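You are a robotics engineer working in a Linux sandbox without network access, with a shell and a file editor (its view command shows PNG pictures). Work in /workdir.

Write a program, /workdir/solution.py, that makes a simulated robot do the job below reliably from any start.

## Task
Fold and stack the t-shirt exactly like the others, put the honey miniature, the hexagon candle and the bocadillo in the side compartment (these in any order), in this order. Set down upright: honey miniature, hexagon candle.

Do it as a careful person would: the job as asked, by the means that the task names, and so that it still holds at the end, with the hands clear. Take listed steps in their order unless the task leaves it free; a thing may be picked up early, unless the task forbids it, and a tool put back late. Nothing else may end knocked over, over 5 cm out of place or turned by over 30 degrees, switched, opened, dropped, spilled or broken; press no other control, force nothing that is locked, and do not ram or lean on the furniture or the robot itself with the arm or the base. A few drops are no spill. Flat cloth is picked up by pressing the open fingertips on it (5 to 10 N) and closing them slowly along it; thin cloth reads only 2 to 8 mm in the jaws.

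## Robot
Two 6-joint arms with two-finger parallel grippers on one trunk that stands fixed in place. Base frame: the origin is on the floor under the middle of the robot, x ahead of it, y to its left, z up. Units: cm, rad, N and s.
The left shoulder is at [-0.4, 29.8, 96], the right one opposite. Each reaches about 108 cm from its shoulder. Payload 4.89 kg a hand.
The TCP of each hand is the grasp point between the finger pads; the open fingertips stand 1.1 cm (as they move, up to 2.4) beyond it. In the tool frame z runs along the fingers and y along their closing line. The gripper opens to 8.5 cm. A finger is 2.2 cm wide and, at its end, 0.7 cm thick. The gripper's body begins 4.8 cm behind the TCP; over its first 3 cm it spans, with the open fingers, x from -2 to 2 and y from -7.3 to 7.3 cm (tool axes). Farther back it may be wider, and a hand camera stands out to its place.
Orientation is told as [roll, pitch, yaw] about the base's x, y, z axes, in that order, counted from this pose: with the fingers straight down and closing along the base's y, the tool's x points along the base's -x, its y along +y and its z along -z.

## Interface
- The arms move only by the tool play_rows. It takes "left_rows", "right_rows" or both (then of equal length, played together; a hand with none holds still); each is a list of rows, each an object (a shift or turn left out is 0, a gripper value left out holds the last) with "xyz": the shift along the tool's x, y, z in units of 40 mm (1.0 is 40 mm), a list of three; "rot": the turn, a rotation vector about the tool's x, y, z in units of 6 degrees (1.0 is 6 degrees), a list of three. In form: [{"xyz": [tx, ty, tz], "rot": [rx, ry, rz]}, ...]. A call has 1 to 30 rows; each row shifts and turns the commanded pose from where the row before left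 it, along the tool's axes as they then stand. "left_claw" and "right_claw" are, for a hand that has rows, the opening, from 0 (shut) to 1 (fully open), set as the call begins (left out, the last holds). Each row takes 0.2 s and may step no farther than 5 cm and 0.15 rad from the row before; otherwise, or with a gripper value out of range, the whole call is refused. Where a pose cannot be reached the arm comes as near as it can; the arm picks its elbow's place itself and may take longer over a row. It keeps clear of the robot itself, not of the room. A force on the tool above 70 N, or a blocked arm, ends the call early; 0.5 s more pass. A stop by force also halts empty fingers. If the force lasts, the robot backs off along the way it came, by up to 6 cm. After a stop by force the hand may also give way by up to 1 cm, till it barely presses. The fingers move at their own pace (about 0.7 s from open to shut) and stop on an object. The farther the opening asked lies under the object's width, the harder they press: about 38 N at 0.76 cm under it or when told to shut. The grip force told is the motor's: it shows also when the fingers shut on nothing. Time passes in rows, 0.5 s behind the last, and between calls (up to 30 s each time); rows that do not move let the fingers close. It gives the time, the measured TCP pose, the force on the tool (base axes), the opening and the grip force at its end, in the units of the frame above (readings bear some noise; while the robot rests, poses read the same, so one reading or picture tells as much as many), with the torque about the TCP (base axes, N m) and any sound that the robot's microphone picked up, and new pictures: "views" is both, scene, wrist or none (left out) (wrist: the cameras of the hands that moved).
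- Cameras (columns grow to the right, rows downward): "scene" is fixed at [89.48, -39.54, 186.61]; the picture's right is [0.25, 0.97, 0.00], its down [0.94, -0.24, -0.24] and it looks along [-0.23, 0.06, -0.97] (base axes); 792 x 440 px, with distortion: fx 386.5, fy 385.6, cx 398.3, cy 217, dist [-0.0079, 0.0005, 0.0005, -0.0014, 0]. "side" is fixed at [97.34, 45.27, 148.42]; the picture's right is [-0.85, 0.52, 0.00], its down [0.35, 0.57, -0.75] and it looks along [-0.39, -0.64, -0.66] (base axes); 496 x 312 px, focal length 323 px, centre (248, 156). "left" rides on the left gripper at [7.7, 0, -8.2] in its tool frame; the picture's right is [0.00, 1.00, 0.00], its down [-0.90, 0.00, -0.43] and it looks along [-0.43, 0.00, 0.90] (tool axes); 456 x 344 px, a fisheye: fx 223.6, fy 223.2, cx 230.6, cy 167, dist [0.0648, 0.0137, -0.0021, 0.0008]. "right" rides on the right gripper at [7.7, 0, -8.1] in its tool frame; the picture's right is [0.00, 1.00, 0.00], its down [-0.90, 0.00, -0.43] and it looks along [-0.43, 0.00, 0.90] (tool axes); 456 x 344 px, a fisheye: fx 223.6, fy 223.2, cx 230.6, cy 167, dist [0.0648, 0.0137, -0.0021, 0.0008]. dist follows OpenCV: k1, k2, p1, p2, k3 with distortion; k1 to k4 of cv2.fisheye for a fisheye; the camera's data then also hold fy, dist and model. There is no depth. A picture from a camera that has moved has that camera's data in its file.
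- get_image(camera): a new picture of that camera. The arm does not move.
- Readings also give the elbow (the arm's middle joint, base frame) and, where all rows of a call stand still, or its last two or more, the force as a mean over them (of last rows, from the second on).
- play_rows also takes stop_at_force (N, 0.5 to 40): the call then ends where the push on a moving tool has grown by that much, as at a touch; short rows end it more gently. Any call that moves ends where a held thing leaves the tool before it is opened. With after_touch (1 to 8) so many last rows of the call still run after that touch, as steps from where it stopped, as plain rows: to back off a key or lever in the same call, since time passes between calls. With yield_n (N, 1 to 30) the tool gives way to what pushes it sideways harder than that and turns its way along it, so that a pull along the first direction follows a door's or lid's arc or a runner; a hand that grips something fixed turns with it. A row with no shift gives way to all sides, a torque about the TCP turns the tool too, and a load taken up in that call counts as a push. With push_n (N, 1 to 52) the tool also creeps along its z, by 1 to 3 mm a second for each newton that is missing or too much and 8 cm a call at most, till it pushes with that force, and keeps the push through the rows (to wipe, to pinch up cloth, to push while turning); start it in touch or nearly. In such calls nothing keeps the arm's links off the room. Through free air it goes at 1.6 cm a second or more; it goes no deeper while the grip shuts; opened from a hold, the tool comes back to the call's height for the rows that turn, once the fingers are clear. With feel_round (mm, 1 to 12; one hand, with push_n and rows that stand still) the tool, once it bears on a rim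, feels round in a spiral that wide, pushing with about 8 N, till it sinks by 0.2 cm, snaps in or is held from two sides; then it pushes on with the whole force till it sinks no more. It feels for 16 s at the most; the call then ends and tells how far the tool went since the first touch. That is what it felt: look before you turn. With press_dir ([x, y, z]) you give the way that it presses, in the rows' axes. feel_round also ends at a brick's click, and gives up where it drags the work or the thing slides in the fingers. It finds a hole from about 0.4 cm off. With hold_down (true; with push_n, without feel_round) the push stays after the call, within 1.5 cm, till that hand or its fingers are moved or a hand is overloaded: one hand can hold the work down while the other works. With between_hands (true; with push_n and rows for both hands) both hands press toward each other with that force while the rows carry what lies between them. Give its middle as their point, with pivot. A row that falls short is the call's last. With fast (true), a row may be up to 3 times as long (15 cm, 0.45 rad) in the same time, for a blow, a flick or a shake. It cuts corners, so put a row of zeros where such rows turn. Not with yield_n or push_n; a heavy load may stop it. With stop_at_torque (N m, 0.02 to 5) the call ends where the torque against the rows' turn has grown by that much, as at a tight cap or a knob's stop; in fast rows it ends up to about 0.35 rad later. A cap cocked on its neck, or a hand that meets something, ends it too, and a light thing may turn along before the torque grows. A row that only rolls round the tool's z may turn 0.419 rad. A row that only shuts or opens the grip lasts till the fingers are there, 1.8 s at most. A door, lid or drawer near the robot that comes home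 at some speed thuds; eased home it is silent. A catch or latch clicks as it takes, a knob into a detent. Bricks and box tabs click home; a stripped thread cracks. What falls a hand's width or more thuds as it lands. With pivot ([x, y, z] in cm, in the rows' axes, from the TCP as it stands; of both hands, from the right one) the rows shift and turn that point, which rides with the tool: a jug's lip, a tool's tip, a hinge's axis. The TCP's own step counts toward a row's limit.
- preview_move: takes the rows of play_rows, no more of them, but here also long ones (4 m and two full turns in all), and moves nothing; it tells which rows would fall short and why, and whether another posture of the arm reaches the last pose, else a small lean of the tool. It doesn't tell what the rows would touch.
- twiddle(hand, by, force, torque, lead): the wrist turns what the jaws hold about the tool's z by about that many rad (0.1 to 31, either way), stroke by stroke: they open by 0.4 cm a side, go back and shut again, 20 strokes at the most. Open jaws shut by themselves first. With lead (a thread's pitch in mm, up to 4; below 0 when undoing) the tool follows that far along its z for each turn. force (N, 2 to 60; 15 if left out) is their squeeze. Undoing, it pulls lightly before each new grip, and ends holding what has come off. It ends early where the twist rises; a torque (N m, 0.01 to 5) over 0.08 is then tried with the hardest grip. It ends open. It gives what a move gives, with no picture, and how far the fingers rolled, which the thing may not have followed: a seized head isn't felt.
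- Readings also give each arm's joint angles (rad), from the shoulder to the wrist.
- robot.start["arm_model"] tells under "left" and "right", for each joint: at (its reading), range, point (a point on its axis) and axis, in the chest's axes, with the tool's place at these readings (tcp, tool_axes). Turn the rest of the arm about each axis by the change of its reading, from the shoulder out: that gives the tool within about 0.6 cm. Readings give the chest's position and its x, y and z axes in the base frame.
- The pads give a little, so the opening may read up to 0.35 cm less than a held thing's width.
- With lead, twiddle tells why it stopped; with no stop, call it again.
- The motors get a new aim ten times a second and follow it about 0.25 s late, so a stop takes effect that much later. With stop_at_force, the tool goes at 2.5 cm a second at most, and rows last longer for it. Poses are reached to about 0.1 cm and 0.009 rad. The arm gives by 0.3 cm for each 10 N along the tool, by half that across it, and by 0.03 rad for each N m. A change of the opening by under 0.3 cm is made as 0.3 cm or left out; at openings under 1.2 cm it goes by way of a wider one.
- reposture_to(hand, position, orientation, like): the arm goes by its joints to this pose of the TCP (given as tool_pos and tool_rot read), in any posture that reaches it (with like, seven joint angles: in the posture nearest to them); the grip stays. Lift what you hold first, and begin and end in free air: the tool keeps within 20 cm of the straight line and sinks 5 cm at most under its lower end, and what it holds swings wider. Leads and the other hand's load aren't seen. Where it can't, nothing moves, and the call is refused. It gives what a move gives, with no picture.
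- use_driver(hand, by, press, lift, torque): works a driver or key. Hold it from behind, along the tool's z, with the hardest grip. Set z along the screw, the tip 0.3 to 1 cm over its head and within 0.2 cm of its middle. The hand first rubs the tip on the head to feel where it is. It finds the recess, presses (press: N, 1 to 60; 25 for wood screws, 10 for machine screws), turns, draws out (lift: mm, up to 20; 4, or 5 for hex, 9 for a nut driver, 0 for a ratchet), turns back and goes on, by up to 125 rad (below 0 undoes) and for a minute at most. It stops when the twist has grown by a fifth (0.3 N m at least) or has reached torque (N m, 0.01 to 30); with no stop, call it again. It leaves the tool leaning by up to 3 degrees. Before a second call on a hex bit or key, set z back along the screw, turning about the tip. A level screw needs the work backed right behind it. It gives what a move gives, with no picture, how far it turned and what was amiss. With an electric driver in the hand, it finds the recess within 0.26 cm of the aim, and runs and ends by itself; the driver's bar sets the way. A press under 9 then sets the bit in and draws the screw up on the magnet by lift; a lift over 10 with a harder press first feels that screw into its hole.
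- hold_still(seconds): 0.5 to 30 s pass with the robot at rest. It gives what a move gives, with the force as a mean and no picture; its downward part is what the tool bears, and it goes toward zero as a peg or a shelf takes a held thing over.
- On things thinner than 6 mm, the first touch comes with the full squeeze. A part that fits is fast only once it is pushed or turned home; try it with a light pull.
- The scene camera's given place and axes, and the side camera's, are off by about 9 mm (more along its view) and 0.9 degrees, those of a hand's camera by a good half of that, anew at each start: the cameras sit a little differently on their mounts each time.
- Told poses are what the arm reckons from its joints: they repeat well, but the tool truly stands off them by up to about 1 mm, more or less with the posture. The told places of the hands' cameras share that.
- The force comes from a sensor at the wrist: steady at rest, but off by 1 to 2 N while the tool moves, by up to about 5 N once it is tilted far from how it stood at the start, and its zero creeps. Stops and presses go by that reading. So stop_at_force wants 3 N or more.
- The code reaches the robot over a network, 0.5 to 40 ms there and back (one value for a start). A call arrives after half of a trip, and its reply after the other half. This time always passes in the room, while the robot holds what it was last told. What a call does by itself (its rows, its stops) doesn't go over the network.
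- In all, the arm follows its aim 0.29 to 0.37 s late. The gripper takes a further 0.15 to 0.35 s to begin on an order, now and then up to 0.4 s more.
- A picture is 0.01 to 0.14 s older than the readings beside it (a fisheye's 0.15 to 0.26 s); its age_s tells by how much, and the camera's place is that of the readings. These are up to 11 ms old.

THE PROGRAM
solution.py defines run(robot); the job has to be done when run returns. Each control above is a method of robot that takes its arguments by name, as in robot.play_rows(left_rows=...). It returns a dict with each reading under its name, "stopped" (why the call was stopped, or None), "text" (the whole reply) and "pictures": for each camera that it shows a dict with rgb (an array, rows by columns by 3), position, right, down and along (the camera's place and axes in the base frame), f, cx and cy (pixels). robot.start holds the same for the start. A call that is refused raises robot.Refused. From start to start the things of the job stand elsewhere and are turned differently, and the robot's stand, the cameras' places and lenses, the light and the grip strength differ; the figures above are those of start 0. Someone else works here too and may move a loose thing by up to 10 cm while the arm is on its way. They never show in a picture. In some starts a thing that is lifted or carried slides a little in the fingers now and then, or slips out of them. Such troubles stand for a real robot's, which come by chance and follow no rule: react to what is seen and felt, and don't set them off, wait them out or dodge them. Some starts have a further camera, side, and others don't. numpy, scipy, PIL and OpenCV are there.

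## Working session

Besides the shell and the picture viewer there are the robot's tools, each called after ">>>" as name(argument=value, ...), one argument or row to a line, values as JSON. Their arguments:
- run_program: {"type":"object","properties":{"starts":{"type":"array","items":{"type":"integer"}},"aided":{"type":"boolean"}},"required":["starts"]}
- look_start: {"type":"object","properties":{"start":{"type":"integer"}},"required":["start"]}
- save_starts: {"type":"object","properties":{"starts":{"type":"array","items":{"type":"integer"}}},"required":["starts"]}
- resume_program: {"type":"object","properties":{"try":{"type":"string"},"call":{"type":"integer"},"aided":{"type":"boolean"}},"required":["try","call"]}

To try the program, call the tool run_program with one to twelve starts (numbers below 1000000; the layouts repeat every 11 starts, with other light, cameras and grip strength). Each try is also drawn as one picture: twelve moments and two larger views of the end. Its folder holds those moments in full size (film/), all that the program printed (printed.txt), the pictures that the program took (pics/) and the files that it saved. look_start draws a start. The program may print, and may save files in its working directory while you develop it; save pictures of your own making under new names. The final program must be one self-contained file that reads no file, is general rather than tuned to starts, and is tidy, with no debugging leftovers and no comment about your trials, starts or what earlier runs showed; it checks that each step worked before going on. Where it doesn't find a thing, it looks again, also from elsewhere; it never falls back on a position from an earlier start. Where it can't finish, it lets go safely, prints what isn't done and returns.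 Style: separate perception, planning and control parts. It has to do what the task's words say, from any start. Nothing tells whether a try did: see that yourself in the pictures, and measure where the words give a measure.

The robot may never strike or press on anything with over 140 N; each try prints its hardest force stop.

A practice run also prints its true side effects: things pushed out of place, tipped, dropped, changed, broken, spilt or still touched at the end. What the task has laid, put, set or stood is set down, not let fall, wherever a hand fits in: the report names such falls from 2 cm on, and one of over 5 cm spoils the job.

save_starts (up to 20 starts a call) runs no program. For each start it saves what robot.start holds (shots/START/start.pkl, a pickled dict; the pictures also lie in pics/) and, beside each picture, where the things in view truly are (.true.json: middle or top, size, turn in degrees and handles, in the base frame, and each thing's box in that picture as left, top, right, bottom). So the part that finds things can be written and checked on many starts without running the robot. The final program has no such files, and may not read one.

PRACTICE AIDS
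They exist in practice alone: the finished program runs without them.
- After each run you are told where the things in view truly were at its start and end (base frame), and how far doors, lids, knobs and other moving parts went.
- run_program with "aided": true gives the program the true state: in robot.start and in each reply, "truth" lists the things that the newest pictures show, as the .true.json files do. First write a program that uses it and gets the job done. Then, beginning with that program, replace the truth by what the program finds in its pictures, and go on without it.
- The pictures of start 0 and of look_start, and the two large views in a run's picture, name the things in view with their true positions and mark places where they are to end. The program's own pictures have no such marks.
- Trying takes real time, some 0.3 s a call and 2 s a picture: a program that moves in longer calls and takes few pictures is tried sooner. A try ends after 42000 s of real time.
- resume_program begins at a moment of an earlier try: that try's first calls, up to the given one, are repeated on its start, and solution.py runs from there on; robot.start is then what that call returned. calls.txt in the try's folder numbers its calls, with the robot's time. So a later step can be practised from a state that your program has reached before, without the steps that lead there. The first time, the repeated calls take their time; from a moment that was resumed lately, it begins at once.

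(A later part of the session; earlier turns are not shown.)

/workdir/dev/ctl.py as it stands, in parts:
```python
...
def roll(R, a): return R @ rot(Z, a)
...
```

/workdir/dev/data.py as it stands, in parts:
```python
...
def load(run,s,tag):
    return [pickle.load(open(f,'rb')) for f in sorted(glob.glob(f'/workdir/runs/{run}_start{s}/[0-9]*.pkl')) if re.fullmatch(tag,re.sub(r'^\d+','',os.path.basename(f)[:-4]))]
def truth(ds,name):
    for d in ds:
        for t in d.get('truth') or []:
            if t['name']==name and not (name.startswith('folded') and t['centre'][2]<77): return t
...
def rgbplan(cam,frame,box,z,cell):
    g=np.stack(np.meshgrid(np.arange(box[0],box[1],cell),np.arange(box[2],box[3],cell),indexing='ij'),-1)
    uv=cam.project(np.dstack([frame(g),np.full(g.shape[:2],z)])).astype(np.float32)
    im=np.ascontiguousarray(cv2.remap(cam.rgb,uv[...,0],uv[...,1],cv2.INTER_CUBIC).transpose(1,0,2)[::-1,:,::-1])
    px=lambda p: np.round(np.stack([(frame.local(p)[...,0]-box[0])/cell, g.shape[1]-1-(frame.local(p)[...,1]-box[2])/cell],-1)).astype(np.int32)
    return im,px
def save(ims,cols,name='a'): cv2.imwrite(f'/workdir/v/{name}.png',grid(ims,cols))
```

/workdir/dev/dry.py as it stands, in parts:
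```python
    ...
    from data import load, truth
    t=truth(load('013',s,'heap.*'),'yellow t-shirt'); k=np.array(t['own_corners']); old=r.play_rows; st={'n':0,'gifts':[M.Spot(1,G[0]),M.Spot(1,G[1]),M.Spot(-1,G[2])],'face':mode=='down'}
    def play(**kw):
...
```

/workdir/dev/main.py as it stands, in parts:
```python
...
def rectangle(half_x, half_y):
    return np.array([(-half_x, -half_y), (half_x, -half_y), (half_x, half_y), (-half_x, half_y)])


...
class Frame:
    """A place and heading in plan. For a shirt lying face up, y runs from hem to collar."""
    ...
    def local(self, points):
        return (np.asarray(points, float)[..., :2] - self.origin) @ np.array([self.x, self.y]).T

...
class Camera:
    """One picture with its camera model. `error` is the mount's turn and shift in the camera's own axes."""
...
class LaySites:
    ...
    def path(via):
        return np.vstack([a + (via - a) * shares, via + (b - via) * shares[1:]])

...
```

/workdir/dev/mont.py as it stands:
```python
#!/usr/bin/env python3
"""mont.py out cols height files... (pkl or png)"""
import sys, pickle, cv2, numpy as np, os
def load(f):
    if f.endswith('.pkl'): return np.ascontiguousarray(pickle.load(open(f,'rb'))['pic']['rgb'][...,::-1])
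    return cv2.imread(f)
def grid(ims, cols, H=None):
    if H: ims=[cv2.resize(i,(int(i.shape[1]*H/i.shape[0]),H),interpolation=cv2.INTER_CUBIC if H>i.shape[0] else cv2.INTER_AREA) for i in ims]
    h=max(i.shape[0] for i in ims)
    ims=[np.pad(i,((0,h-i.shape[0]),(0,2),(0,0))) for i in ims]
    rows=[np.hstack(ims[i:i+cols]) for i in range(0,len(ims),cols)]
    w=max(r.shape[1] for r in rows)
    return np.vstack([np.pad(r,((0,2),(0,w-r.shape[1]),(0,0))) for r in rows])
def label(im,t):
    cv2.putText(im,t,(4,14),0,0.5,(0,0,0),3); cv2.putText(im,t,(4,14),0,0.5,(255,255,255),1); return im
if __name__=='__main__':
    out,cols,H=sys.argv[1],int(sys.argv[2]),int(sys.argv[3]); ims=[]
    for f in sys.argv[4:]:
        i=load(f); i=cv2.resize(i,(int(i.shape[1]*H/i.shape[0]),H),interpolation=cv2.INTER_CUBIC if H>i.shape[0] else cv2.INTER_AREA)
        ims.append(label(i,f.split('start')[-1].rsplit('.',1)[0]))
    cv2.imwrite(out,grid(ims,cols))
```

>>> run_program(
  starts=[220,221,222,223,224,225,226,227,228,229,230,233],
  aided=true,
)

```text
start 220: the program ran to its end; ended at 227 s after 165 calls; force stops 0; side effects: none; picture: runs/014_start220/film.png
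truly, at the start (base frame, cm): yellow t-shirt middle [86.6, -64.5, 77.7], its own corners (two of the hem, then the upper outer ends) [[89.2, -62.2, 74.7], [85.8, -63.0, 74.6], [76.7, -61.2, 74.6], [94.3, -71.0, 75.0]], the middle of its top edge [84.5, -68.8, 74.7], 20% lying open; honey miniature middle [53.6, -21.0, 78.1], turned -67.0 degrees; side compartment top [58.3, 8.3, 75.1], turned 142.0 degrees; hexagon candle middle [56.5, -27.7, 77.8], turned -67.0 degrees; bocadillo middle [59.6, -34.9, 76.6], turned -67.0 degrees; folded yellow t-shirt middle [72.1, -2.6, 78.2], turned 142.0 degrees; gift hamper middle [68.3, 0.4, 76.3], turned 142.0 degrees; folded yellow t-shirt middle [72.2, -3.3, 76.1], turned 141.0 degrees; gift board middle [56.7, -28.1, 74.9], turned -67.0 degrees
truly, at the end (base frame, cm): yellow t-shirt middle [73.2, -0.3, 80.4], its own corners (two of the hem, then the upper outer ends) [[69.9, -6.1, 79.9], [65.4, -5.0, 79.4], [72.5, -4.2, 80.5], [66.5, 0.0, 79.4]], the middle of its top edge [66.9, -9.8, 79.4], 28% lying open; honey miniature middle [63.9, 15.0, 77.9], turned -119.0 degrees; side compartment top [58.3, 8.3, 75.1], turned 142.0 degrees; hexagon candle middle [58.5, 8.5, 77.6], turned 51.0 degrees; bocadillo middle [53.2, 1.8, 76.4], turned 51.0 degrees
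Setback with the shirt: dev limit
Not done: fold the t-shirt neatly onto its pile

start 221: the program ran to its end; ended at 227 s after 163 calls; force stops 0; side effects: none; picture: runs/014_start221/film.png
truly, at the start (base frame, cm): yellow t-shirt middle [95.2, -68.1, 77.7], its own corners (two of the hem, then the upper outer ends) [[97.3, -65.3, 74.7], [94.1, -66.7, 74.6], [84.8, -66.6, 74.6], [103.9, -73.1, 75.0]], the middle of its top edge [93.8, -72.6, 74.7], 19% lying open; honey miniature middle [57.5, -40.2, 78.1], turned 137.0 degrees; side compartment top [54.6, 1.3, 75.1], turned 120.0 degrees; hexagon candle middle [52.1, -35.3, 77.8], turned 137.0 degrees; bocadillo middle [46.3, -29.9, 76.6], turned 137.0 degrees; folded yellow t-shirt middle [63.5, -13.9, 78.2], turned 121.0 degrees; gift hamper middle [61.1, -9.7, 76.3], turned 120.0 degrees; folded yellow t-shirt middle [63.2, -13.7, 76.1], turned 120.0 degrees; gift board middle [51.8, -34.9, 74.9], turned 137.0 degrees
truly, at the end (base frame, cm): yellow t-shirt middle [65.2, -12.5, 80.4], its own corners (two of the hem, then the upper outer ends) [[58.9, -15.2, 79.5], [54.1, -13.6, 79.4], [64.3, -14.8, 80.4], [59.5, -9.6, 79.3]], the middle of its top edge [56.4, -18.6, 79.7], 27% lying open; honey miniature middle [47.3, -3.0, 77.9], turned 133.0 degrees; side compartment top [54.6, 1.3, 75.1], turned 120.0 degrees; hexagon candle middle [54.6, 1.3, 77.6], turned -150.0 degrees; bocadillo middle [61.8, 5.4, 76.4], turned -150.0 degrees
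Done.

start 222: the program ran to its end; ended at 285 s after 188 calls; force stops 0; side effects: gift board was pushed out of place; picture: runs/014_start222/film.png
truly, at the start (base frame, cm): yellow t-shirt middle [77.2, -4.7, 77.7], its own corners (two of the hem, then the upper outer ends) [[80.7, -4.3, 74.7], [77.5, -3.0, 74.6], [71.2, 3.8, 74.6], [79.7, -14.6, 75.0]], the middle of its top edge [73.0, -6.9, 74.7], 19% lying open; honey miniature middle [73.7, 45.1, 78.1], turned 86.0 degrees; side compartment top [97.6, 70.1, 75.1], turned 86.0 degrees; hexagon candle middle [74.2, 52.4, 77.8], turned 86.0 degrees; bocadillo middle [74.7, 60.3, 76.6], turned 86.0 degrees
truly, at the end (base frame, cm): yellow t-shirt middle [97.9, 51.8, 80.3], its own corners (two of the hem, then the upper outer ends) [[89.9, 50.2, 79.8], [88.4, 54.0, 79.4], [96.6, 52.1, 80.4], [95.1, 56.5, 79.3]], the middle of its top edge [87.1, 52.1, 79.4], 28% lying open; honey miniature middle [88.8, 69.9, 77.9], turned 10.0 degrees; side compartment top [97.3, 69.5, 75.1], turned 86.0 degrees; hexagon candle middle [97.2, 69.4, 77.6], turned -5.0 degrees; bocadillo middle [105.6, 68.8, 76.4], turned -4.0 degrees
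Done.

start 223: the program ran to its end; ended at 240 s after 165 calls; force stops 1, the hardest at 70 N; side effects: none; picture: runs/014_start223/film.png
truly, at the start (base frame, cm): yellow t-shirt middle [82.4, -68.8, 77.7], its own corners (two of the hem, then the upper outer ends) [[85.0, -66.4, 74.7], [81.6, -67.3, 74.6], [72.4, -65.7, 74.6], [90.3, -75.2, 75.0]], the middle of its top edge [80.4, -73.1, 74.7], 19% lying open; honey miniature middle [43.4, -29.7, 78.1], turned -45.0 degrees; side compartment top [46.5, 2.8, 75.1], turned 146.0 degrees; hexagon candle middle [48.6, -34.9, 77.8], turned -45.0 degrees; bocadillo middle [54.2, -40.4, 76.6], turned -45.0 degrees; folded yellow t-shirt middle [61.0, -7.1, 78.2], turned 146.0 degrees; gift hamper middle [57.0, -4.4, 76.3], turned 146.0 degrees; folded yellow t-shirt middle [61.2, -7.8, 76.1], turned 145.0 degrees; gift board middle [49.0, -35.2, 74.9], turned -45.0 degrees
truly, at the end (base frame, cm): yellow t-shirt middle [61.4, -5.0, 79.7], its own corners (two of the hem, then the upper outer ends) [[56.9, -9.7, 79.8], [51.9, -9.1, 78.5], [60.0, -7.9, 80.1], [55.3, -6.5, 75.6]], the middle of its top edge [55.7, -14.8, 79.4], 27% lying open; honey miniature middle [54.8, 6.4, 77.9], turned 56.0 degrees; side compartment top [50.4, -0.4, 75.1], turned 145.0 degrees; hexagon candle middle [50.2, -0.5, 77.6], turned 56.0 degrees; bocadillo middle [45.5, -7.3, 76.4], turned 56.0 degrees
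Setback with the shirt: dev limit
Stopped: an arm fell short of its aim
Not done: fold the t-shirt neatly onto its pile; bring the hamper back to its place

start 224: the program ran to its end; ended at 232 s after 166 calls; force stops 0; side effects: none; picture: runs/014_start224/film.png
truly, at the start (base frame, cm): yellow t-shirt middle [90.0, -82.6, 77.7], its own corners (two of the hem, then the upper outer ends) [[92.7, -80.4, 74.7], [89.2, -81.1, 74.6], [80.2, -78.8, 74.6], [97.3, -89.6, 75.0]], the middle of its top edge [87.6, -86.8, 74.7], 19% lying open; honey miniature middle [51.3, -40.7, 78.1], turned 156.0 degrees; side compartment top [44.4, -5.0, 75.1], turned 142.0 degrees; hexagon candle middle [44.6, -37.7, 77.8], turned 156.0 degrees; bocadillo middle [37.4, -34.5, 76.6], turned 156.0 degrees; folded yellow t-shirt middle [58.4, -15.7, 78.2], turned 143.0 degrees; gift hamper middle [54.5, -12.8, 76.3], turned 142.0 degrees; folded yellow t-shirt middle [58.5, -16.5, 76.1], turned 142.0 degrees; gift board middle [44.2, -37.5, 74.9], turned 156.0 degrees
truly, at the end (base frame, cm): yellow t-shirt middle [58.9, -13.9, 79.7], its own corners (two of the hem, then the upper outer ends) [[54.2, -21.2, 79.4], [51.1, -19.2, 78.2], [58.4, -15.5, 80.7], [53.5, -14.5, 75.4]], the middle of its top edge [53.0, -23.2, 79.4], 26% lying open; honey miniature middle [43.4, -14.9, 77.9], turned 163.0 degrees; side compartment top [48.6, -8.4, 75.1], turned 142.0 degrees; hexagon candle middle [48.5, -8.3, 77.6], turned -128.0 degrees; bocadillo middle [53.4, -1.9, 76.4], turned -128.0 degrees
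Setback with the shirt: dev limit
Stopped: an arm fell short of its aim
Not done: fold the t-shirt neatly onto its pile; bring the hamper back to its place

start 225: the program ran to its end; ended at 242 s after 168 calls; force stops 0; side effects: none; picture: runs/014_start225/film.png
truly, at the start (base frame, cm): yellow t-shirt middle [91.8, -69.5, 77.7], its own corners (two of the hem, then the upper outer ends) [[94.5, -67.2, 74.7], [91.0, -67.9, 74.6], [82.0, -65.8, 74.6], [99.3, -76.2, 75.0]], the middle of its top edge [89.6, -73.7, 74.7], 19% lying open; honey miniature middle [49.8, -36.1, 78.1], turned 140.0 degrees; side compartment top [47.2, -3.6, 75.1], turned 150.0 degrees; hexagon candle middle [44.2, -31.5, 77.8], turned 140.0 degrees; bocadillo middle [38.1, -26.4, 76.6], turned 140.0 degrees; folded yellow t-shirt middle [62.5, -12.3, 78.2], turned 150.0 degrees; gift hamper middle [58.3, -10.0, 76.3], turned 150.0 degrees; folded yellow t-shirt middle [62.6, -12.9, 76.1], turned 150.0 degrees; gift board middle [43.8, -31.2, 74.9], turned 140.0 degrees
truly, at the end (base frame, cm): yellow t-shirt middle [62.6, -8.7, 79.5], its own corners (two of the hem, then the upper outer ends) [[57.6, -14.8, 79.3], [52.6, -14.5, 78.2], [61.4, -10.9, 80.5], [59.9, -9.0, 75.2]], the middle of its top edge [57.9, -18.1, 79.7], 25% lying open; honey miniature middle [47.9, -13.6, 77.9], turned 140.0 degrees; side compartment top [52.2, -6.6, 75.1], turned 150.0 degrees; hexagon candle middle [52.0, -6.5, 77.6], turned -120.0 degrees; bocadillo middle [56.1, 0.6, 76.4], turned -120.0 degrees
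Setback with the shirt: dev limit
Stopped: an arm fell short of its aim
Not done: fold the t-shirt neatly onto its pile; bring the hamper back to its place

start 226: the program ran to its end; ended at 228 s after 165 calls; force stops 0; side effects: none; picture: runs/014_start226/film.png
truly, at the start (base frame, cm): yellow t-shirt middle [95.2, -59.1, 77.7], its own corners (two of the hem, then the upper outer ends) [[98.2, -57.3, 74.7], [94.7, -57.5, 74.6], [86.1, -54.0, 74.6], [101.6, -67.0, 75.0]], the middle of its top edge [92.4, -62.9, 74.7], 19% lying open; honey miniature middle [54.6, -25.8, 78.1], turned 144.0 degrees; side compartment top [54.7, 8.9, 75.1], turned 125.0 degrees; hexagon candle middle [48.7, -21.5, 77.8], turned 144.0 degrees; bocadillo middle [42.4, -16.8, 76.6], turned 144.0 degrees; folded yellow t-shirt middle [64.8, -5.5, 78.2], turned 125.0 degrees; folded yellow t-shirt middle [64.2, -5.2, 76.1], turned 124.0 degrees; gift hamper middle [62.0, -1.6, 76.3], turned 125.0 degrees; gift board middle [48.3, -21.2, 74.9], turned 144.0 degrees
truly, at the end (base frame, cm): yellow t-shirt middle [65.7, -4.6, 80.5], its own corners (two of the hem, then the upper outer ends) [[59.3, -8.9, 79.4], [55.8, -4.0, 79.7], [65.7, -6.1, 80.3], [59.0, -3.7, 79.3]], the middle of its top edge [57.3, -10.1, 80.2], 28% lying open; honey miniature middle [47.8, 4.0, 77.9], turned 149.0 degrees; side compartment top [54.7, 8.9, 75.1], turned 125.0 degrees; hexagon candle middle [54.6, 8.8, 77.6], turned -145.0 degrees; bocadillo middle [61.4, 13.4, 76.4], turned -145.0 degrees
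Done.

start 227: the program ran to its end; ended at 233 s after 165 calls; force stops 0; side effects: none; picture: runs/014_start227/film.png
truly, at the start (base frame, cm): yellow t-shirt middle [91.1, -76.5, 77.7], its own corners (two of the hem, then the upper outer ends) [[93.5, -74.0, 74.7], [90.2, -75.1, 74.6], [81.0, -74.0, 74.6], [99.3, -82.4, 75.0]], the middle of its top edge [89.4, -81.0, 74.7], 19% lying open; honey miniature middle [43.2, -30.6, 78.1], turned -46.0 degrees; side compartment top [60.2, -2.5, 75.1], turned 113.0 degrees; hexagon candle middle [48.3, -35.8, 77.8], turned -46.0 degrees; bocadillo middle [53.8, -41.4, 76.6], turned -46.0 degrees; gift board middle [48.6, -36.2, 74.9], turned -46.0 degrees; folded yellow t-shirt middle [67.1, -18.8, 78.2], turned 113.0 degrees; gift hamper middle [65.2, -14.4, 76.3], turned 113.0 degrees; folded yellow t-shirt middle [67.1, -19.0, 76.1], turned 112.0 degrees
truly, at the end (base frame, cm): yellow t-shirt middle [69.0, -17.4, 80.5], its own corners (two of the hem, then the upper outer ends) [[62.5, -19.3, 80.0], [58.5, -17.5, 79.4], [66.8, -18.7, 80.6], [64.2, -14.4, 79.3]], the middle of its top edge [59.5, -22.8, 79.4], 28% lying open; honey miniature middle [68.0, 0.7, 77.9], turned 22.0 degrees; side compartment top [60.2, -2.5, 75.1], turned 113.0 degrees; hexagon candle middle [60.3, -2.4, 77.6], turned 22.0 degrees; bocadillo middle [52.7, -5.5, 76.4], turned 22.0 degrees
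Setback with the shirt: dev limit
Not done: fold the t-shirt neatly onto its pile

start 228: the program ran to its end; ended at 227 s after 165 calls; force stops 0; side effects: none; picture: runs/014_start228/film.png
truly, at the start (base frame, cm): yellow t-shirt middle [88.8, -81.0, 77.7], its own corners (two of the hem, then the upper outer ends) [[89.8, -77.6, 74.7], [87.3, -80.1, 74.6], [78.6, -83.4, 74.6], [98.8, -82.4, 75.0]], the middle of its top edge [89.3, -85.7, 74.7], 19% lying open; honey miniature middle [38.6, -35.9, 78.1], turned 117.0 degrees; side compartment top [56.9, -7.0, 75.1], turned 124.0 degrees; hexagon candle middle [35.3, -29.4, 77.8], turned 117.0 degrees; bocadillo middle [31.7, -22.3, 76.6], turned 117.0 degrees; gift board middle [35.1, -28.9, 74.9], turned 117.0 degrees; gift hamper middle [64.0, -17.7, 76.3], turned 124.0 degrees
truly, at the end (base frame, cm): yellow t-shirt middle [67.9, -19.4, 80.3], its own corners (two of the hem, then the upper outer ends) [[61.5, -25.8, 79.5], [57.5, -22.7, 79.4], [66.5, -20.3, 79.7], [65.0, -16.8, 79.3]], the middle of its top edge [60.2, -26.3, 80.0], 27% lying open; honey miniature middle [49.9, -11.6, 77.9], turned 121.0 degrees; side compartment top [57.2, -7.7, 75.1], turned 124.0 degrees; hexagon candle middle [56.8, -7.0, 77.6], turned -146.0 degrees; bocadillo middle [63.3, -2.1, 76.4], turned 34.0 degrees
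Setback with the shirt: dev limit
Not done: fold the t-shirt neatly onto its pile

start 229: the program ran to its end; ended at 230 s after 162 calls; force stops 0; side effects: none; picture: runs/014_start229/film.png
truly, at the start (base frame, cm): yellow t-shirt middle [86.4, -62.8, 77.7], its own corners (two of the hem, then the upper outer ends) [[89.0, -60.5, 74.7], [85.6, -61.2, 74.6], [76.5, -59.2, 74.6], [93.9, -69.5, 75.0]], the middle of its top edge [84.2, -67.0, 74.7], 20% lying open; honey miniature middle [59.5, -38.9, 78.1], turned 135.0 degrees; side compartment top [52.8, -1.6, 75.1], turned 141.0 degrees; hexagon candle middle [54.3, -33.8, 77.8], turned 135.0 degrees; bocadillo middle [48.7, -28.2, 76.6], turned 135.0 degrees; folded yellow t-shirt middle [66.5, -12.7, 78.2], turned 141.0 degrees; gift hamper middle [62.7, -9.7, 76.3], turned 141.0 degrees; folded yellow t-shirt middle [66.5, -13.4, 76.1], turned 140.0 degrees; gift board middle [54.0, -33.4, 74.9], turned 135.0 degrees
truly, at the end (base frame, cm): yellow t-shirt middle [66.2, -12.1, 80.5], its own corners (two of the hem, then the upper outer ends) [[59.9, -18.3, 79.7], [56.6, -16.4, 79.4], [68.8, -13.0, 80.4], [62.1, -12.0, 79.3]], the middle of its top edge [61.0, -20.2, 80.9], 27% lying open; honey miniature middle [47.4, -8.2, 77.9], turned 141.0 degrees; side compartment top [53.3, -2.2, 75.1], turned 141.0 degrees; hexagon candle middle [52.6, -1.8, 77.6], turned -130.0 degrees; bocadillo middle [57.6, 4.9, 76.4], turned -129.0 degrees
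Done.

start 230: the program ran to its end; ended at 239 s after 165 calls; force stops 0; side effects: none; picture: runs/014_start230/film.png
truly, at the start (base frame, cm): yellow t-shirt middle [96.4, -67.8, 77.7], its own corners (two of the hem, then the upper outer ends) [[99.4, -66.0, 74.7], [95.9, -66.2, 74.6], [87.3, -62.8, 74.6], [102.9, -75.6, 75.0]], the middle of its top edge [93.6, -71.6, 74.7], 20% lying open; honey miniature middle [45.2, -28.2, 78.1], turned -14.0 degrees; side compartment top [66.3, 3.9, 75.1], turned 129.0 degrees; hexagon candle middle [52.3, -29.9, 77.8], turned -14.0 degrees; bocadillo middle [60.0, -31.8, 76.6], turned -14.0 degrees; gift board middle [52.8, -30.1, 74.9], turned -14.0 degrees
truly, at the end (base frame, cm): yellow t-shirt middle [78.4, -8.6, 80.4], its own corners (two of the hem, then the upper outer ends) [[72.5, -14.4, 79.6], [67.7, -10.3, 79.4], [76.5, -9.2, 79.7], [73.9, -7.2, 79.3]], the middle of its top edge [71.0, -16.2, 79.7], 28% lying open; honey miniature middle [72.8, 8.8, 77.9], turned 24.0 degrees; side compartment top [66.3, 3.9, 75.1], turned 129.0 degrees; hexagon candle middle [66.3, 3.8, 77.6], turned 38.0 degrees; bocadillo middle [59.7, -1.6, 76.4], turned 38.0 degrees
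Done.

start 233: the program ran to its end; ended at 170 s after 109 calls; force stops 0; side effects: none; picture: runs/014_start233/film.png
truly, at the start (base frame, cm): yellow t-shirt middle [77.2, -4.7, 77.7], its own corners (two of the hem, then the upper outer ends) [[80.7, -4.3, 74.7], [77.5, -3.0, 74.6], [71.2, 3.8, 74.6], [79.7, -14.6, 75.0]], the middle of its top edge [73.0, -6.9, 74.7], 19% lying open; honey miniature middle [73.7, 45.1, 78.1], turned 86.0 degrees; side compartment top [97.6, 70.1, 75.1], turned 86.0 degrees; hexagon candle middle [74.2, 52.4, 77.8], turned 86.0 degrees; bocadillo middle [74.7, 60.3, 76.6], turned 86.0 degrees; gift board middle [74.2, 52.9, 74.9], turned 86.0 degrees
truly, at the end (base frame, cm): yellow t-shirt middle [94.9, 37.6, 76.9], its own corners (two of the hem, then the upper outer ends) [[78.8, 55.7, 75.4], [73.4, 24.6, 75.0], [95.9, 15.2, 75.0], [109.9, 59.1, 76.7]], the middle of its top edge [95.4, 40.5, 77.5], 69% lying open; honey miniature middle [73.7, 45.1, 78.1], turned 86.0 degrees; side compartment top [97.5, 69.9, 75.1], turned 86.0 degrees; hexagon candle middle [74.2, 52.4, 77.8], turned 86.0 degrees; bocadillo middle [74.7, 60.3, 76.6], turned 86.0 degrees
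Setback with the shirt: it lies face down
Setback with the shirt: dev limit
Not done: fold the t-shirt neatly onto its pile; put the honey miniature in the side compartment; put the hexagon candle in the side compartment; put the bocadillo in the side compartment
```

```bash
cd /workdir/dev; cat > rep.py <<'E'
"""rep.py run tags [box] : plan views in the pile frame + truth numbers"""
import sys; from main import *; from data import *
run=sys.argv[1]; tags=sys.argv[2].split(','); cell=float(os.environ.get('CELL',.13)); box=eval(os.environ.get('BOX','(-17,17,-17,17)'))
starts=sys.argv[3:] or sorted((d.split('start')[-1] for d in glob.glob(f'/workdir/runs/{run}_start*')),key=int); ims=[]
for s in starts:
    for tag in tags:
        for d in load(run,s,tag+'_(left|right)'):
            T=Frame(*d['pile']); cam=Camera(d['pic'],d['error']); im,px=rgbplan(cam,T,box,d['pile_z']+(1.5 if 'neat' in tag else .8),cell); t=truth([d],'yellow t-shirt')
            cv2.polylines(im,[px(T(rectangle(*PILE_HALF)))],True,(255,0,0),1)
            if t:
                c=T.local(np.array(t['corners'])); k=np.array(t['own_corners']+[t['neck']])
                cv2.polylines(im,[px(np.array(t['corners']))],True,(0,0,255),1)
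                for i,p in enumerate(k): cv2.putText(im,str(i),tuple(px(p)+[-3,4]),0,.35,(0,0,0),1)
                e=np.linalg.norm(c-np.roll(c,1,0),axis=1)[:2]
                print(s,tag[:6],'x %.1f..%.1f y %.1f..%.1f'%(c[:,0].min(),c[:,0].max(),c[:,1].min(),c[:,1].max()),'size',np.sort(e).round(1),'top %.1f'%(t['top_z']-79.2),'own',*[f'({a:.1f},{b:.1f},{z-79.2:.1f})' for (a,b),z in zip(T.local(k),k[:,2])])
            ims.append(label(im,f'{s} {tag[:6]}'))
save(ims,int(os.environ.get('COLS',6)))
E
python rep.py 014 fold_sides,is_neat; grep -h "judge\|^.* end$" ../runs/014*/log.txt | cut -c1-80 | paste - - | head -14; grep "!!" ../runs/014*/log.txt | cut -c9-260
```

```text
220 fold_s x -28.8..15.8 y -12.3..2.3 size [ 9.8 32.4] top 2.5 own (-18.0,4.4,-4.5) (8.7,6.9,0.5) (15.0,2.1,-2.3) (-28.8,1.6,-3.9) (-7.3,9.3,0.2)
220 is_nea x -8.6..9.9 y -12.5..8.9 size [18.2 19. ] top 3.3 own (-0.2,4.2,0.7) (4.1,6.1,0.2) (-1.1,1.2,1.3) (6.2,1.4,0.2) (0.0,9.0,0.2)
221 fold_s x -29.3..12.4 y -11.0..7.8 size [17.3 37.3] top 3.1 own (-19.2,5.7,-4.5) (7.6,7.8,0.8) (16.1,-0.3,-2.7) (-29.3,2.2,-4.4) (-6.9,8.3,0.7)
221 is_nea x -8.2..9.3 y -12.8..9.1 size [16.7 19.8] top 3.2 own (1.4,4.8,0.3) (5.3,8.0,0.2) (-1.1,-0.0,1.2) (5.9,1.3,0.1) (-0.1,8.7,0.5)
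222 fold_s x -28.2..12.4 y -10.7..9.3 size [17.5 31.5] top 3.7 own (-18.0,4.7,-4.6) (9.3,9.0,-0.5) (15.8,0.1,-3.2) (-27.2,2.4,-4.3) (-5.3,9.3,-0.2)
222 is_nea x -9.5..8.8 y -11.4..8.9 size [18.3 19.8] top 3.2 own (-1.9,6.1,0.6) (1.9,7.7,0.2) (0.3,-0.6,1.2) (4.6,1.2,0.1) (-0.0,9.0,0.2)
223 fold_s x -29.0..10.4 y -12.6..5.9 size [16.9 30.2] top 2.7 own (-19.3,4.0,-4.5) (6.5,7.0,0.3) (11.9,2.3,-2.5) (-28.3,2.2,-3.8) (-6.1,9.5,0.2)
223 is_nea x -8.1..10.8 y -12.4..9.4 size [16.2 18.9] top 2.9 own (2.4,4.5,0.6) (7.2,6.6,-0.6) (0.6,1.3,0.9) (5.5,2.6,-3.6) (0.5,9.4,0.2)
224 fold_s x -28.1..9.5 y -10.8..8.2 size [18.9 28.8] top 3.1 own (-17.9,6.3,-4.5) (8.7,7.4,0.2) (14.8,-1.2,-2.5) (-28.1,2.1,-4.6) (-5.9,9.3,0.2)
224 is_nea x -7.7..8.9 y -12.2..9.7 size [15.7 20.9] top 3.0 own (0.3,6.8,0.2) (4.1,7.1,-1.0) (0.3,-0.2,1.5) (4.9,1.9,-3.8) (0.1,9.2,0.2)
225 fold_s x -29.7..8.9 y -10.7..8.1 size [18.8 34.1] top 3.5 own (-18.0,6.0,-4.5) (7.9,8.5,0.3) (12.8,1.3,-0.9) (-29.7,2.0,-3.9) (-7.1,8.6,0.6)
225 fold_s x -29.7..8.9 y -10.7..8.1 size [18.8 34.1] top 3.5 own (-18.0,6.0,-4.5) (7.9,8.5,0.3) (12.8,1.3,-0.9) (-29.7,2.0,-3.9) (-7.1,8.6,0.6)
225 is_nea x -7.9..9.7 y -12.2..8.6 size [17.2 19. ] top 3.7 own (2.9,4.7,0.2) (7.4,7.7,-0.9) (0.8,0.0,1.5) (3.8,-1.7,-4.0) (-0.8,8.0,0.6)
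226 fold_s x -29.1..8.9 y -10.7..9.2 size [20.2 35.9] top 3.0 own (-18.7,4.5,-4.5) (5.8,6.0,0.2) (13.5,-3.8,-0.7) (-28.3,2.2,-3.9) (-5.8,8.1,0.6)
226 is_nea x -8.5..9.5 y -11.7..9.4 size [17.9 18.9] top 3.0 own (0.7,6.3,0.2) (6.7,6.2,0.5) (-0.8,-0.5,1.1) (5.1,3.4,0.1) (0.9,8.6,1.0)
227 fold_s x -28.1..8.5 y -11.5..8.1 size [18.3 36.5] top 4.0 own (-19.9,5.5,-4.5) (7.4,8.2,1.2) (12.1,1.1,-1.2) (-29.2,1.3,-4.3) (-7.7,8.0,0.5)
227 is_nea x -9.4..10.1 y -12.8..8.7 size [19.4 19.6] top 3.5 own (1.3,4.4,0.8) (4.6,7.3,0.2) (0.1,0.2,1.4) (5.1,0.9,0.1) (-0.6,8.6,0.2)
228 fold_s x -28.4..11.0 y -10.8..9.1 size [16.9 39. ] top 4.0 own (-18.2,7.7,-4.5) (9.9,9.1,0.3) (15.3,-0.7,-1.6) (-28.4,1.5,-4.4) (-7.0,6.8,0.9)
228 is_nea x -9.1..10.1 y -12.9..9.2 size [18.2 19.9] top 3.3 own (-0.8,6.8,0.3) (4.0,8.3,0.2) (0.9,-0.5,0.5) (4.6,-1.2,0.1) (-0.5,8.1,0.8)
229 fold_s x -21.5..10.4 y -10.1..10.3 size [20.5 32. ] top 3.0 own (-19.7,5.5,-4.5) (7.6,10.1,0.1) (14.5,-1.8,-2.3) (-23.7,-2.3,-1.9) (-7.1,7.9,0.9)
229 is_nea x -8.4..8.9 y -9.9..11.5 size [17.2 20.2] top 3.1 own (1.6,8.6,0.5) (5.4,9.0,0.2) (-2.3,-1.0,1.2) (3.7,2.2,0.1) (-0.4,9.4,1.6)
230 fold_s x -20.9..9.4 y -10.3..8.6 size [18.1 30.2] top 3.5 own (-15.0,6.9,-4.5) (10.0,7.7,-0.1) (12.3,-2.1,0.4) (-21.5,-3.1,-2.3) (-6.7,9.1,0.5)
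230 is_nea x -8.9..10.2 y -11.7..9.0 size [18.9 19.4] top 3.3 own (-0.4,6.5,0.4) (5.8,7.6,0.2) (1.1,0.1,0.5) (4.3,0.8,0.1) (-0.8,8.8,0.5)
#120 [165s r2537]    judge_fold (2.3 0.24) cpu0.0	#165 [227s r2711] end
#118 [165s r2553]    judge_fold (1.7 0.598) cpu0.0	#163 [227s r2734] end
#131 [198s r3224]    judge_fold (1.35 0.687) cpu0.0	#188 [285s r3708] end
#118 [174s r2858]    judge_fold (4.75 0.111) cpu0.0	#165 [240s r3725] end
#119 [165s r2546]    judge_fold (4.95 0.432) cpu0.0	#166 [232s r3341] end
#121 [174s r3019]    judge_fold (5.95 0.603) cpu0.0	#168 [242s r3900] end
#120 [168s r2506]    judge_fold (0.95 0.225) cpu0.0	#165 [228s r2674] end
#120 [171s r2724]    judge_fold (2.3 0.597) cpu0.0	#165 [233s r2893] end
#120 [168s r2767]    judge_fold (2.3 1.01) cpu0.0	#165 [227s r3040] end
#117 [167s r2723]    judge_fold (0.7 0.636) cpu0.0	#162 [230s r2923] end
#120 [173s r2626]    judge_fold (1.3 0.691) cpu0.0	#165 [239s r2800] end
#109 [170s r2293] end	
014_start223/log.txt:#161 [236s r3708]   !! slide left hand out of reach, approached as far as the arm can: row 8 (row 8: the arm would meet the other arm; short by 3.0 cm and 0.105 rad)
014_start223/log.txt:#161 [236s r3708]   !! slide stopped in row 8 (left hand): the force on the tool passed its limit at 70 N (the readings are from after the  L[42.77  4.67 92.39] F[-0.5  1.6 -0.5] w8.53 R[49.01 -4.45 95.5 ] F[ 0.3 -0.6  0.4] w8.53
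014_start223/log.txt:#162 [237s r3714]   !! slide left hand out of reach, approached as far as the arm can: row 2 (row 2: the arm would meet the other arm; short by 1.8 cm and 0.035 rad)
014_start224/log.txt:#162 [228s r3324]   !! slide left hand out of reach, approached as far as the arm can: row 8 (row 8: the arm would meet the other arm; short by 2.9 cm and 0.087 rad)
014_start224/log.txt:#163 [230s r3331]   !! slide left hand out of reach, approached as far as the arm can: row 1 (row 1: the arm would meet the other arm; short by 3.2 cm and 0.035 rad)
014_start225/log.txt:#164 [238s r3878]   !! slide left hand out of reach, approached as far as the arm can: row 8 (row 8: the arm would meet the other arm; short by 2.8 cm and 0.087 rad)
014_start225/log.txt:#165 [239s r3883]   !! slide left hand out of reach, approached as far as the arm can: row 1 (row 1: the arm would meet the other arm; short by 3.0 cm and 0.035 rad)
```

View /workdir/v/a.png

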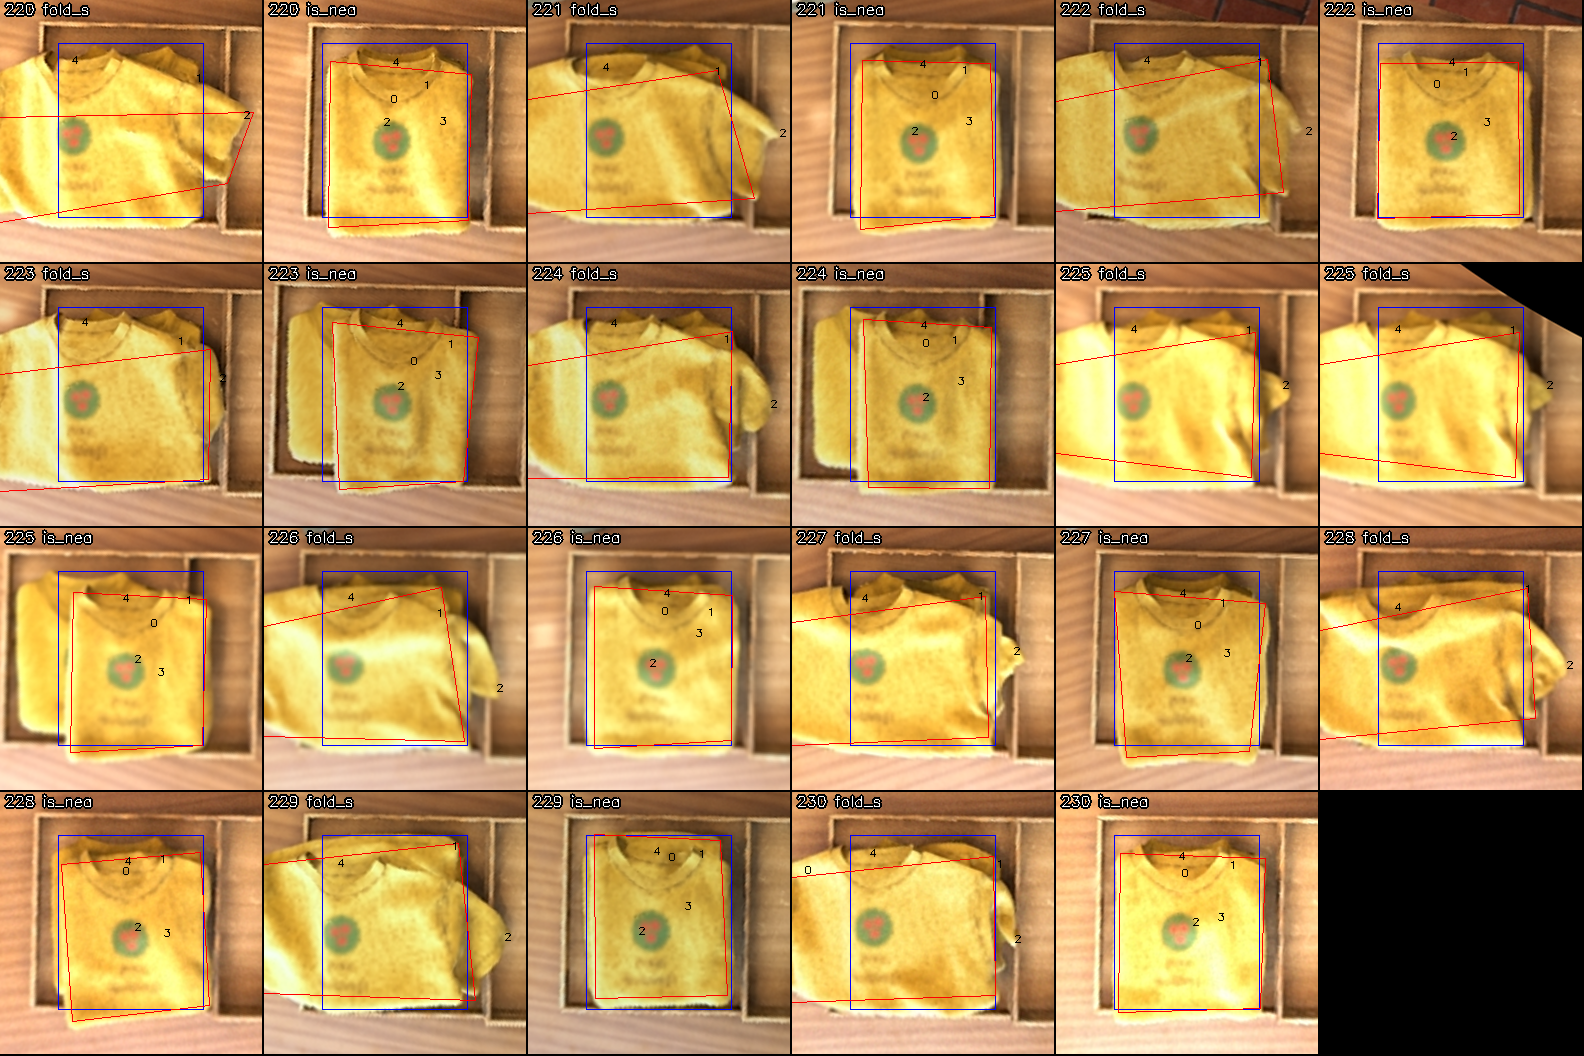

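```bash
cd /workdir/dev; cat > trk.py <<'E'
import sys; from data import *
run,name=sys.argv[1:3]
for s in sys.argv[3:]:
    last=None; out=s
    for f in sorted(glob.glob(f'/workdir/runs/{run}_start{s}/[0-9]*.pkl')):
        t=truth([pickle.load(open(f,'rb'))],name)
        if t:
            p=np.r_[t.get('centre',t.get('top'))[:2],t['yaw']/10]
            if last is not None and np.abs(p-last).max()>.25: out+=f' | {lf}->{os.path.basename(f)[:-4]} {p-last}'
            last=p; lf=os.path.basename(f)[:-4]
    print(out)
E
python trk.py 014 "side compartment" 220 223 224 225 228 229; python trk.py 014 "gift board" 222 233; grep -A22 "> fold_sides" ../runs/014_start224/log.txt | cut -c1-200;  grep -A3 "> _slide" ../runs/014_start2{22,33}/log.txt | cut -c26-230
```

```text
220
223 | 042fold_sides_right->043stretch_fold_sides_scene [ 3.9 -3.2 -0.1]
224 | 042fold_sides_right->043stretch_fold_sides_scene [ 4.2 -3.4  0. ]
225 | 043fold_sides_right->044stretch_fold_sides_scene [ 5. -3.  0.]
228 | 042fold_sides_right->043stretch_fold_sides_scene [ 0.6 -1.   0. ] | 050inspect_right->051inspect_right [-0.3  0.3  0. ]
229 | 042fold_sides_right->043stretch_fold_sides_scene [ 0.8 -0.8  0. ]
222 | 058inspect_left->059after_slide_scene [ 3.3 27.3  8.6]
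233
#97 [131s r1537] > fold_sides
#99 [134s r1544]    fit_hamper (F(54.4,-13.0,231.9) 0.0535) cpu0.0
#101 [138s r1587]      press L[60.84 -5.86 81.82] F[-3.4  2.  11.9] w5.75 R[ 52.14 -17.64  81.76] F[-1.3  3.  13.9] w5.8
#102 [140s r1803]      pinch L[60.87 -5.78 82.22] F[-4.   5.8 17.5] w0.65 R[ 51.95 -17.6   82.14] F[-7.3  2.3 23.4] w0.68
#104 [144s r1953]      stretch L[ 57.31  -2.23 115.47] F[-1.6 -0.5 -0.6] w0.6 R[ 48.17 -14.58 115.35] F[ 1.1  0.3 -1.5] w0.68
#105 [145s r1989]      stretch L[ 57.57  -1.96 115.47] F[-2.9 -2.2 -0.6] w0.6 R[ 47.97 -14.91 115.35] F[ 2.1  1.7 -1.4] w0.68
#105 [145s r1989]    span 14.2
#111 [154s r2411] > _pat
#117 [162s r2539] < _pat None L[ 69.8  -12.35  89.63] F[-1.3  0.7 -1.4] w3.05 R[ 59.95 -25.64  89.56] F[ 0.2  0.  -1.9] w3.05
#117 [162s r2539] < fold_sides None L[ 69.8  -12.35  89.63] F[-1.3  0.7 -1.4] w3.05 R[ 59.95 -25.64  89.56] F[ 0.2  0.  -1.9] w3.05
#119 [165s r2546]    judge_fold (4.95 0.432) cpu0.0
#119 [165s r2546] > take_up
#119 [165s r2546] < SETBACK take_up dev limit L[ 45.52  27.89 108.45] F[-0.2 -0.7  0.2] w8.47 R[ 52.83 -18.76 114.4 ] F[-0.6 -0.4 -0.3] w8.53
#119 [165s r2546] > put_down
#119 [165s r2546] < put_down None L[ 45.52  27.89 108.45] F[-0.2 -0.7  0.2] w8.47 R[ 52.83 -18.76 114.4 ] F[-0.6 -0.4 -0.3] w8.53
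#122 [168s r2554]    fit_hamper (F(54.8,-13.1,232.9) 0.0318) cpu0.0
#122 [168s r2555]    fit_hamper (F(58.6,-16.1,232.1) 0.066) cpu0.9
#128 [175s r2572]    spot_gifts ((1 [ 44.63 -37.79]) (1 [ 51.44 -40.83]) (-1 [ 37.51 -34.52])) cpu0.1
#130 [177s r2578]    fit_gift (bocad [ 37.45 -34.5 ] -0.419 0.777) cpu0.1
#130 [177s r2578] > _carry
#133 [182s r2590]      grasp L[ 34.95  61.99 114.63] F[-0.4 -0.1 -0.6] w8.47 R[ 37.5  -34.62  77.97] F[-0.2 -0.4 -0.3] w3.4 g0.0/20.4
#135 [187s r2704]   touch touch_down stopped in row 7 (right hand): the force on the tool changed by as much as was asked; the commanded pose now l L[ 34.95  61.99 114.63] F[-0.3 -0.3 -0.7] w8.47 R[53
#137 [190s r2760] < _carry None L[ 34.96  61.99 114.62] F[-0.3 -0.4 -0.5] w8.47 R[53.58 -1.81 89.84] F[-0.8 -0.7 -0.3] w4.92
txt:#61 [88s r567] > _slide
txt-#65 [95s r711]      slide L[92.85 75.19 78.32] F[0.3 1.4 1.3] w0.61 R[ 65.86 -20.88 155.76] F[ 1.3 -1.7 -1.2] w0.4
txt-#69 [107s r1001] < _slide None L[63.34 29.59 90.33] F[ 0.1 -0.6  0.1] w2.6 R[ 65.85 -20.88 155.76] F[ 1.1 -1.6 -1.4] w0.4
txt-#73 [109s r1047]    fit_hamper (F(73.5,14.1,196.0) 0.071) cpu1.3

txt:#173 [261s r3531] > _slide
txt-#177 [267s r3562]      slide L[63.88 29.75 79.55] F[ 2.3  6.6 28. ] w0.61 R[ 35.07 -62.07 114.29] F[ 0.2  0.2 -0.3] w8.53
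txt-#181 [280s r3687] < _slide None L[92.84 75.19 90.36] F[0.3 0.1 0.3] w2.6 R[ 35.13 -62.07 114.27] F[-0.1 -0.2  0. ] w8.53
txt-#185 [282s r3699]    fit_hamper (F(96.4,56.8,175.6) 0.0715) cpu1.2

txt:#61 [86s r714] > _slide
txt-#65 [93s r855]      slide L[92.79 75.21 78.39] F[ 0.  -0.2  0.5] w0.59 R[ 65.78 -20.78 155.77] F[-1.  -0.4 -2.2] w0.27
txt-#69 [108s r1154] < _slide None L[60.86 20.77 90.4 ] F[0.7 0.8 0. ] w2.6 R[ 65.8  -20.76 155.76] F[-0.7 -0.2 -1.7] w0.27
txt-#73 [110s r1206]    fit_hamper (F(77.4,12.6,225.6) 0.0743) cpu1.3

txt:#94 [143s r1835] > _slide
txt-#98 [150s r1856]      slide L[61.1  21.18 78.41] F[0.6 0.8 0.4] w0.59 R[ 80.8   -3.75 114.48] F[0.2 0.5 0.2] w8.52
txt-#102 [164s r2269] < _slide None L[92.81 75.23 90.37] F[ 0.1  0.7 -0.5] w2.6 R[ 80.83  -3.74 114.43] F[ 0.1  0.2 -0.1] w8.52
txt-#106 [166s r2282]    fit_hamper (F(96.6,57.3,175.6) 0.0535) cpu1.1
```

```bash
cd /workdir/dev; for s in 220 221 222 223 224 225 226 227 228 229 230; do echo == $s; sed -n '/> fold_sides/,/span/p' ../runs/014_start$s/log.txt | grep "press\|pinch" | sed 's/ \+/ /g; s/[LR]\[[^]]* \([0-9.]*\) *\]/z\1/g' | cut -c1-150; done; sed -n 99,106p ../runs/014_start224/calls.txt | cut -c1-250; ls ../runs/014_start224/film
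```

```text
== 220
#103 [137s r1585] press z81.83 F[-2.5 2.4 13. ] w5.51 z81.55 F[-1.3 1.5 7.9] w6.59
#104 [140s r1766] pinch z82.19 F[-1.2 1. 18.2] w0.73 z82.16 F[-4.6 1.1 21.3] w0.68
== 221
#101 [138s r1626] press z81.75 F[-0.3 0.6 10.3] w5.64 z81.77 F[-0.3 -0.4 12. ] w5.64
#102 [140s r1803] pinch z82.15 F[-0.6 2.3 19.1] w0.68 z82.12 F[-10.2 4.2 31.3] w0.68
== 222
#114 [171s r2371] press z81.95 F[0. 0.3 6.9] w5.52 z81.86 F[ 1.3 -0.6 6.4] w5.56
#115 [174s r2541] pinch z82.26 F[-0.5 -2.3 15.5] w0.44 z82.21 F[ 2.1 -2.4 14. ] w0.67
== 223
#101 [142s r1740] press z81.71 F[ 0.4 2.4 12.4] w5.6 z81.69 F[ 0.5 1. 10.6] w5.48
#102 [148s r2087] pinch z81.25 F[0.9 2.5 1.4] w0.64 z81.89 F[-4.3 1.9 17.2] w0.72
== 224
#101 [138s r1587] press z81.82 F[-3.4 2. 11.9] w5.75 z81.76 F[-1.3 3. 13.9] w5.8
#102 [140s r1803] pinch z82.22 F[-4. 5.8 17.5] w0.65 z82.14 F[-7.3 2.3 23.4] w0.68
== 225
#104 [144s r1830] press z81.85 F[-3.7 0.4 13.6] w5.59 z81.69 F[-1.9 0.6 13.6] w5.64
#105 [150s r2304] pinch z F[-0.6 0.9 3.4] w0.68 z81.78 F[-3.4 -1.1 15.5] w0.57
== 226
#103 [142s r1601] press z81.83 F[ 0.5 -1.2 11.3] w5.63 z81.78 F[0.8 0.8 9.2] w5.56
#104 [145s r1768] pinch z82.24 F[ 1.7 -3.6 17.6] w0.63 z82.19 F[-0.7 -4.3 19.9] w0.8
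== 227
#103 [143s r1690] press z81.72 F[0.3 1.2 9.1] w5.6 z81.83 F[ 1.2 1.8 12.6] w5.63
#104 [147s r1915] pinch z82.13 F[ 1.1 1.5 17.9] w0.68 z82.22 F[ 5.3 2. 12.6] w0.68
== 228
#103 [139s r1687] press z81.78 F[-4.3 2. 12. ] w5.64 z81.74 F[-3.4 1.9 15.6] w5.67
#104 [143s r2012] pinch z82.15 F[-2.5 9.5 15.6] w0.59 z82.13 F[-12.5 7.2 29.7] w0.51
== 229
#100 [135s r1639] press z81.57 F[0.5 0.5 9.2] w5.6 z81.75 F[-0.5 -0.5 11.5] w5.6
#101 [141s r1961] pinch z81.93 F[ 0.2 6.6 13.5] w0.68 z82.16 F[-1.3 1.7 10.4] w0.6
== 230
#103 [144s r1605] press z81.86 F[-0.5 1.8 9.8] w5.56 z81.81 F[ 0.5 2.9 10.7] w5.56
#104 [147s r1807] pinch z82.22 F[-0.9 0.1 16.4] w0.73 z82.17 F[ 0.6 0.9 16.7] w0.66
99 134.4 s get_image
100 136.7 s play_rows
101 137.8 s play_rows
102 140.5 s play_rows
103 143.6 s play_rows
104 144.5 s play_rows
105 145.4 s play_rows
106 145.4 s get_image
00_0s.png
01_18s.png
02_42s.png
03_59s.png
04_71s.png
05_89s.png
06_103s.png
07_128s.png
08_145s.png
09_175s.png
10_219s.png
11_232s.png
```

```bash
cd /workdir/dev; ls ../runs/014_start22{3,5}/film | tr '\n' ' '; python - <<'E'
from data import *
for s in (223,224,225,229):
    for d in load('014',s,'stretch_fold_sides_scene'): print(s,d['state'].keys() if s==223 else '', d['state'].get('sound'))
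E
python mont.py ../v/a.png 3 420 ../runs/014_start223/film/0[89]* ../runs/014_start224/film/08* ../runs/014_start225/film/0[89]* ../runs/014_start225/*stretch_fold_sides_scene.pkl
```

```text
../runs/014_start223/film: 00_0s.png 01_18s.png 02_43s.png 03_58s.png 04_81s.png 05_100s.png 06_114s.png 07_135s.png 08_152s.png 09_180s.png 10_227s.png 11_240s.png  ../runs/014_start225/film: 00_0s.png 01_18s.png 02_42s.png 03_59s.png 04_82s.png 05_96s.png 06_113s.png 07_132s.png 08_154s.png 09_184s.png 10_229s.png 11_242s.png 223 dict_keys(['stopped', 'clock', 'left_tool_pos', 'left_tool_rot', 'left_force', 'left_torque', 'left_width', 'left_grip_force', 'left_joint angles', 'left_elbow', 'right_tool_pos', 'right_tool_rot', 'right_force', 'right_torque', 'right_width', 'right_grip_force', 'right_joint angles', 'right_elbow', "left joints allow a turn about the tool's z of", "right joints allow a turn about the tool's z of", 'chest position', 'chest axes']) None
224  None
225  None
229  None
```

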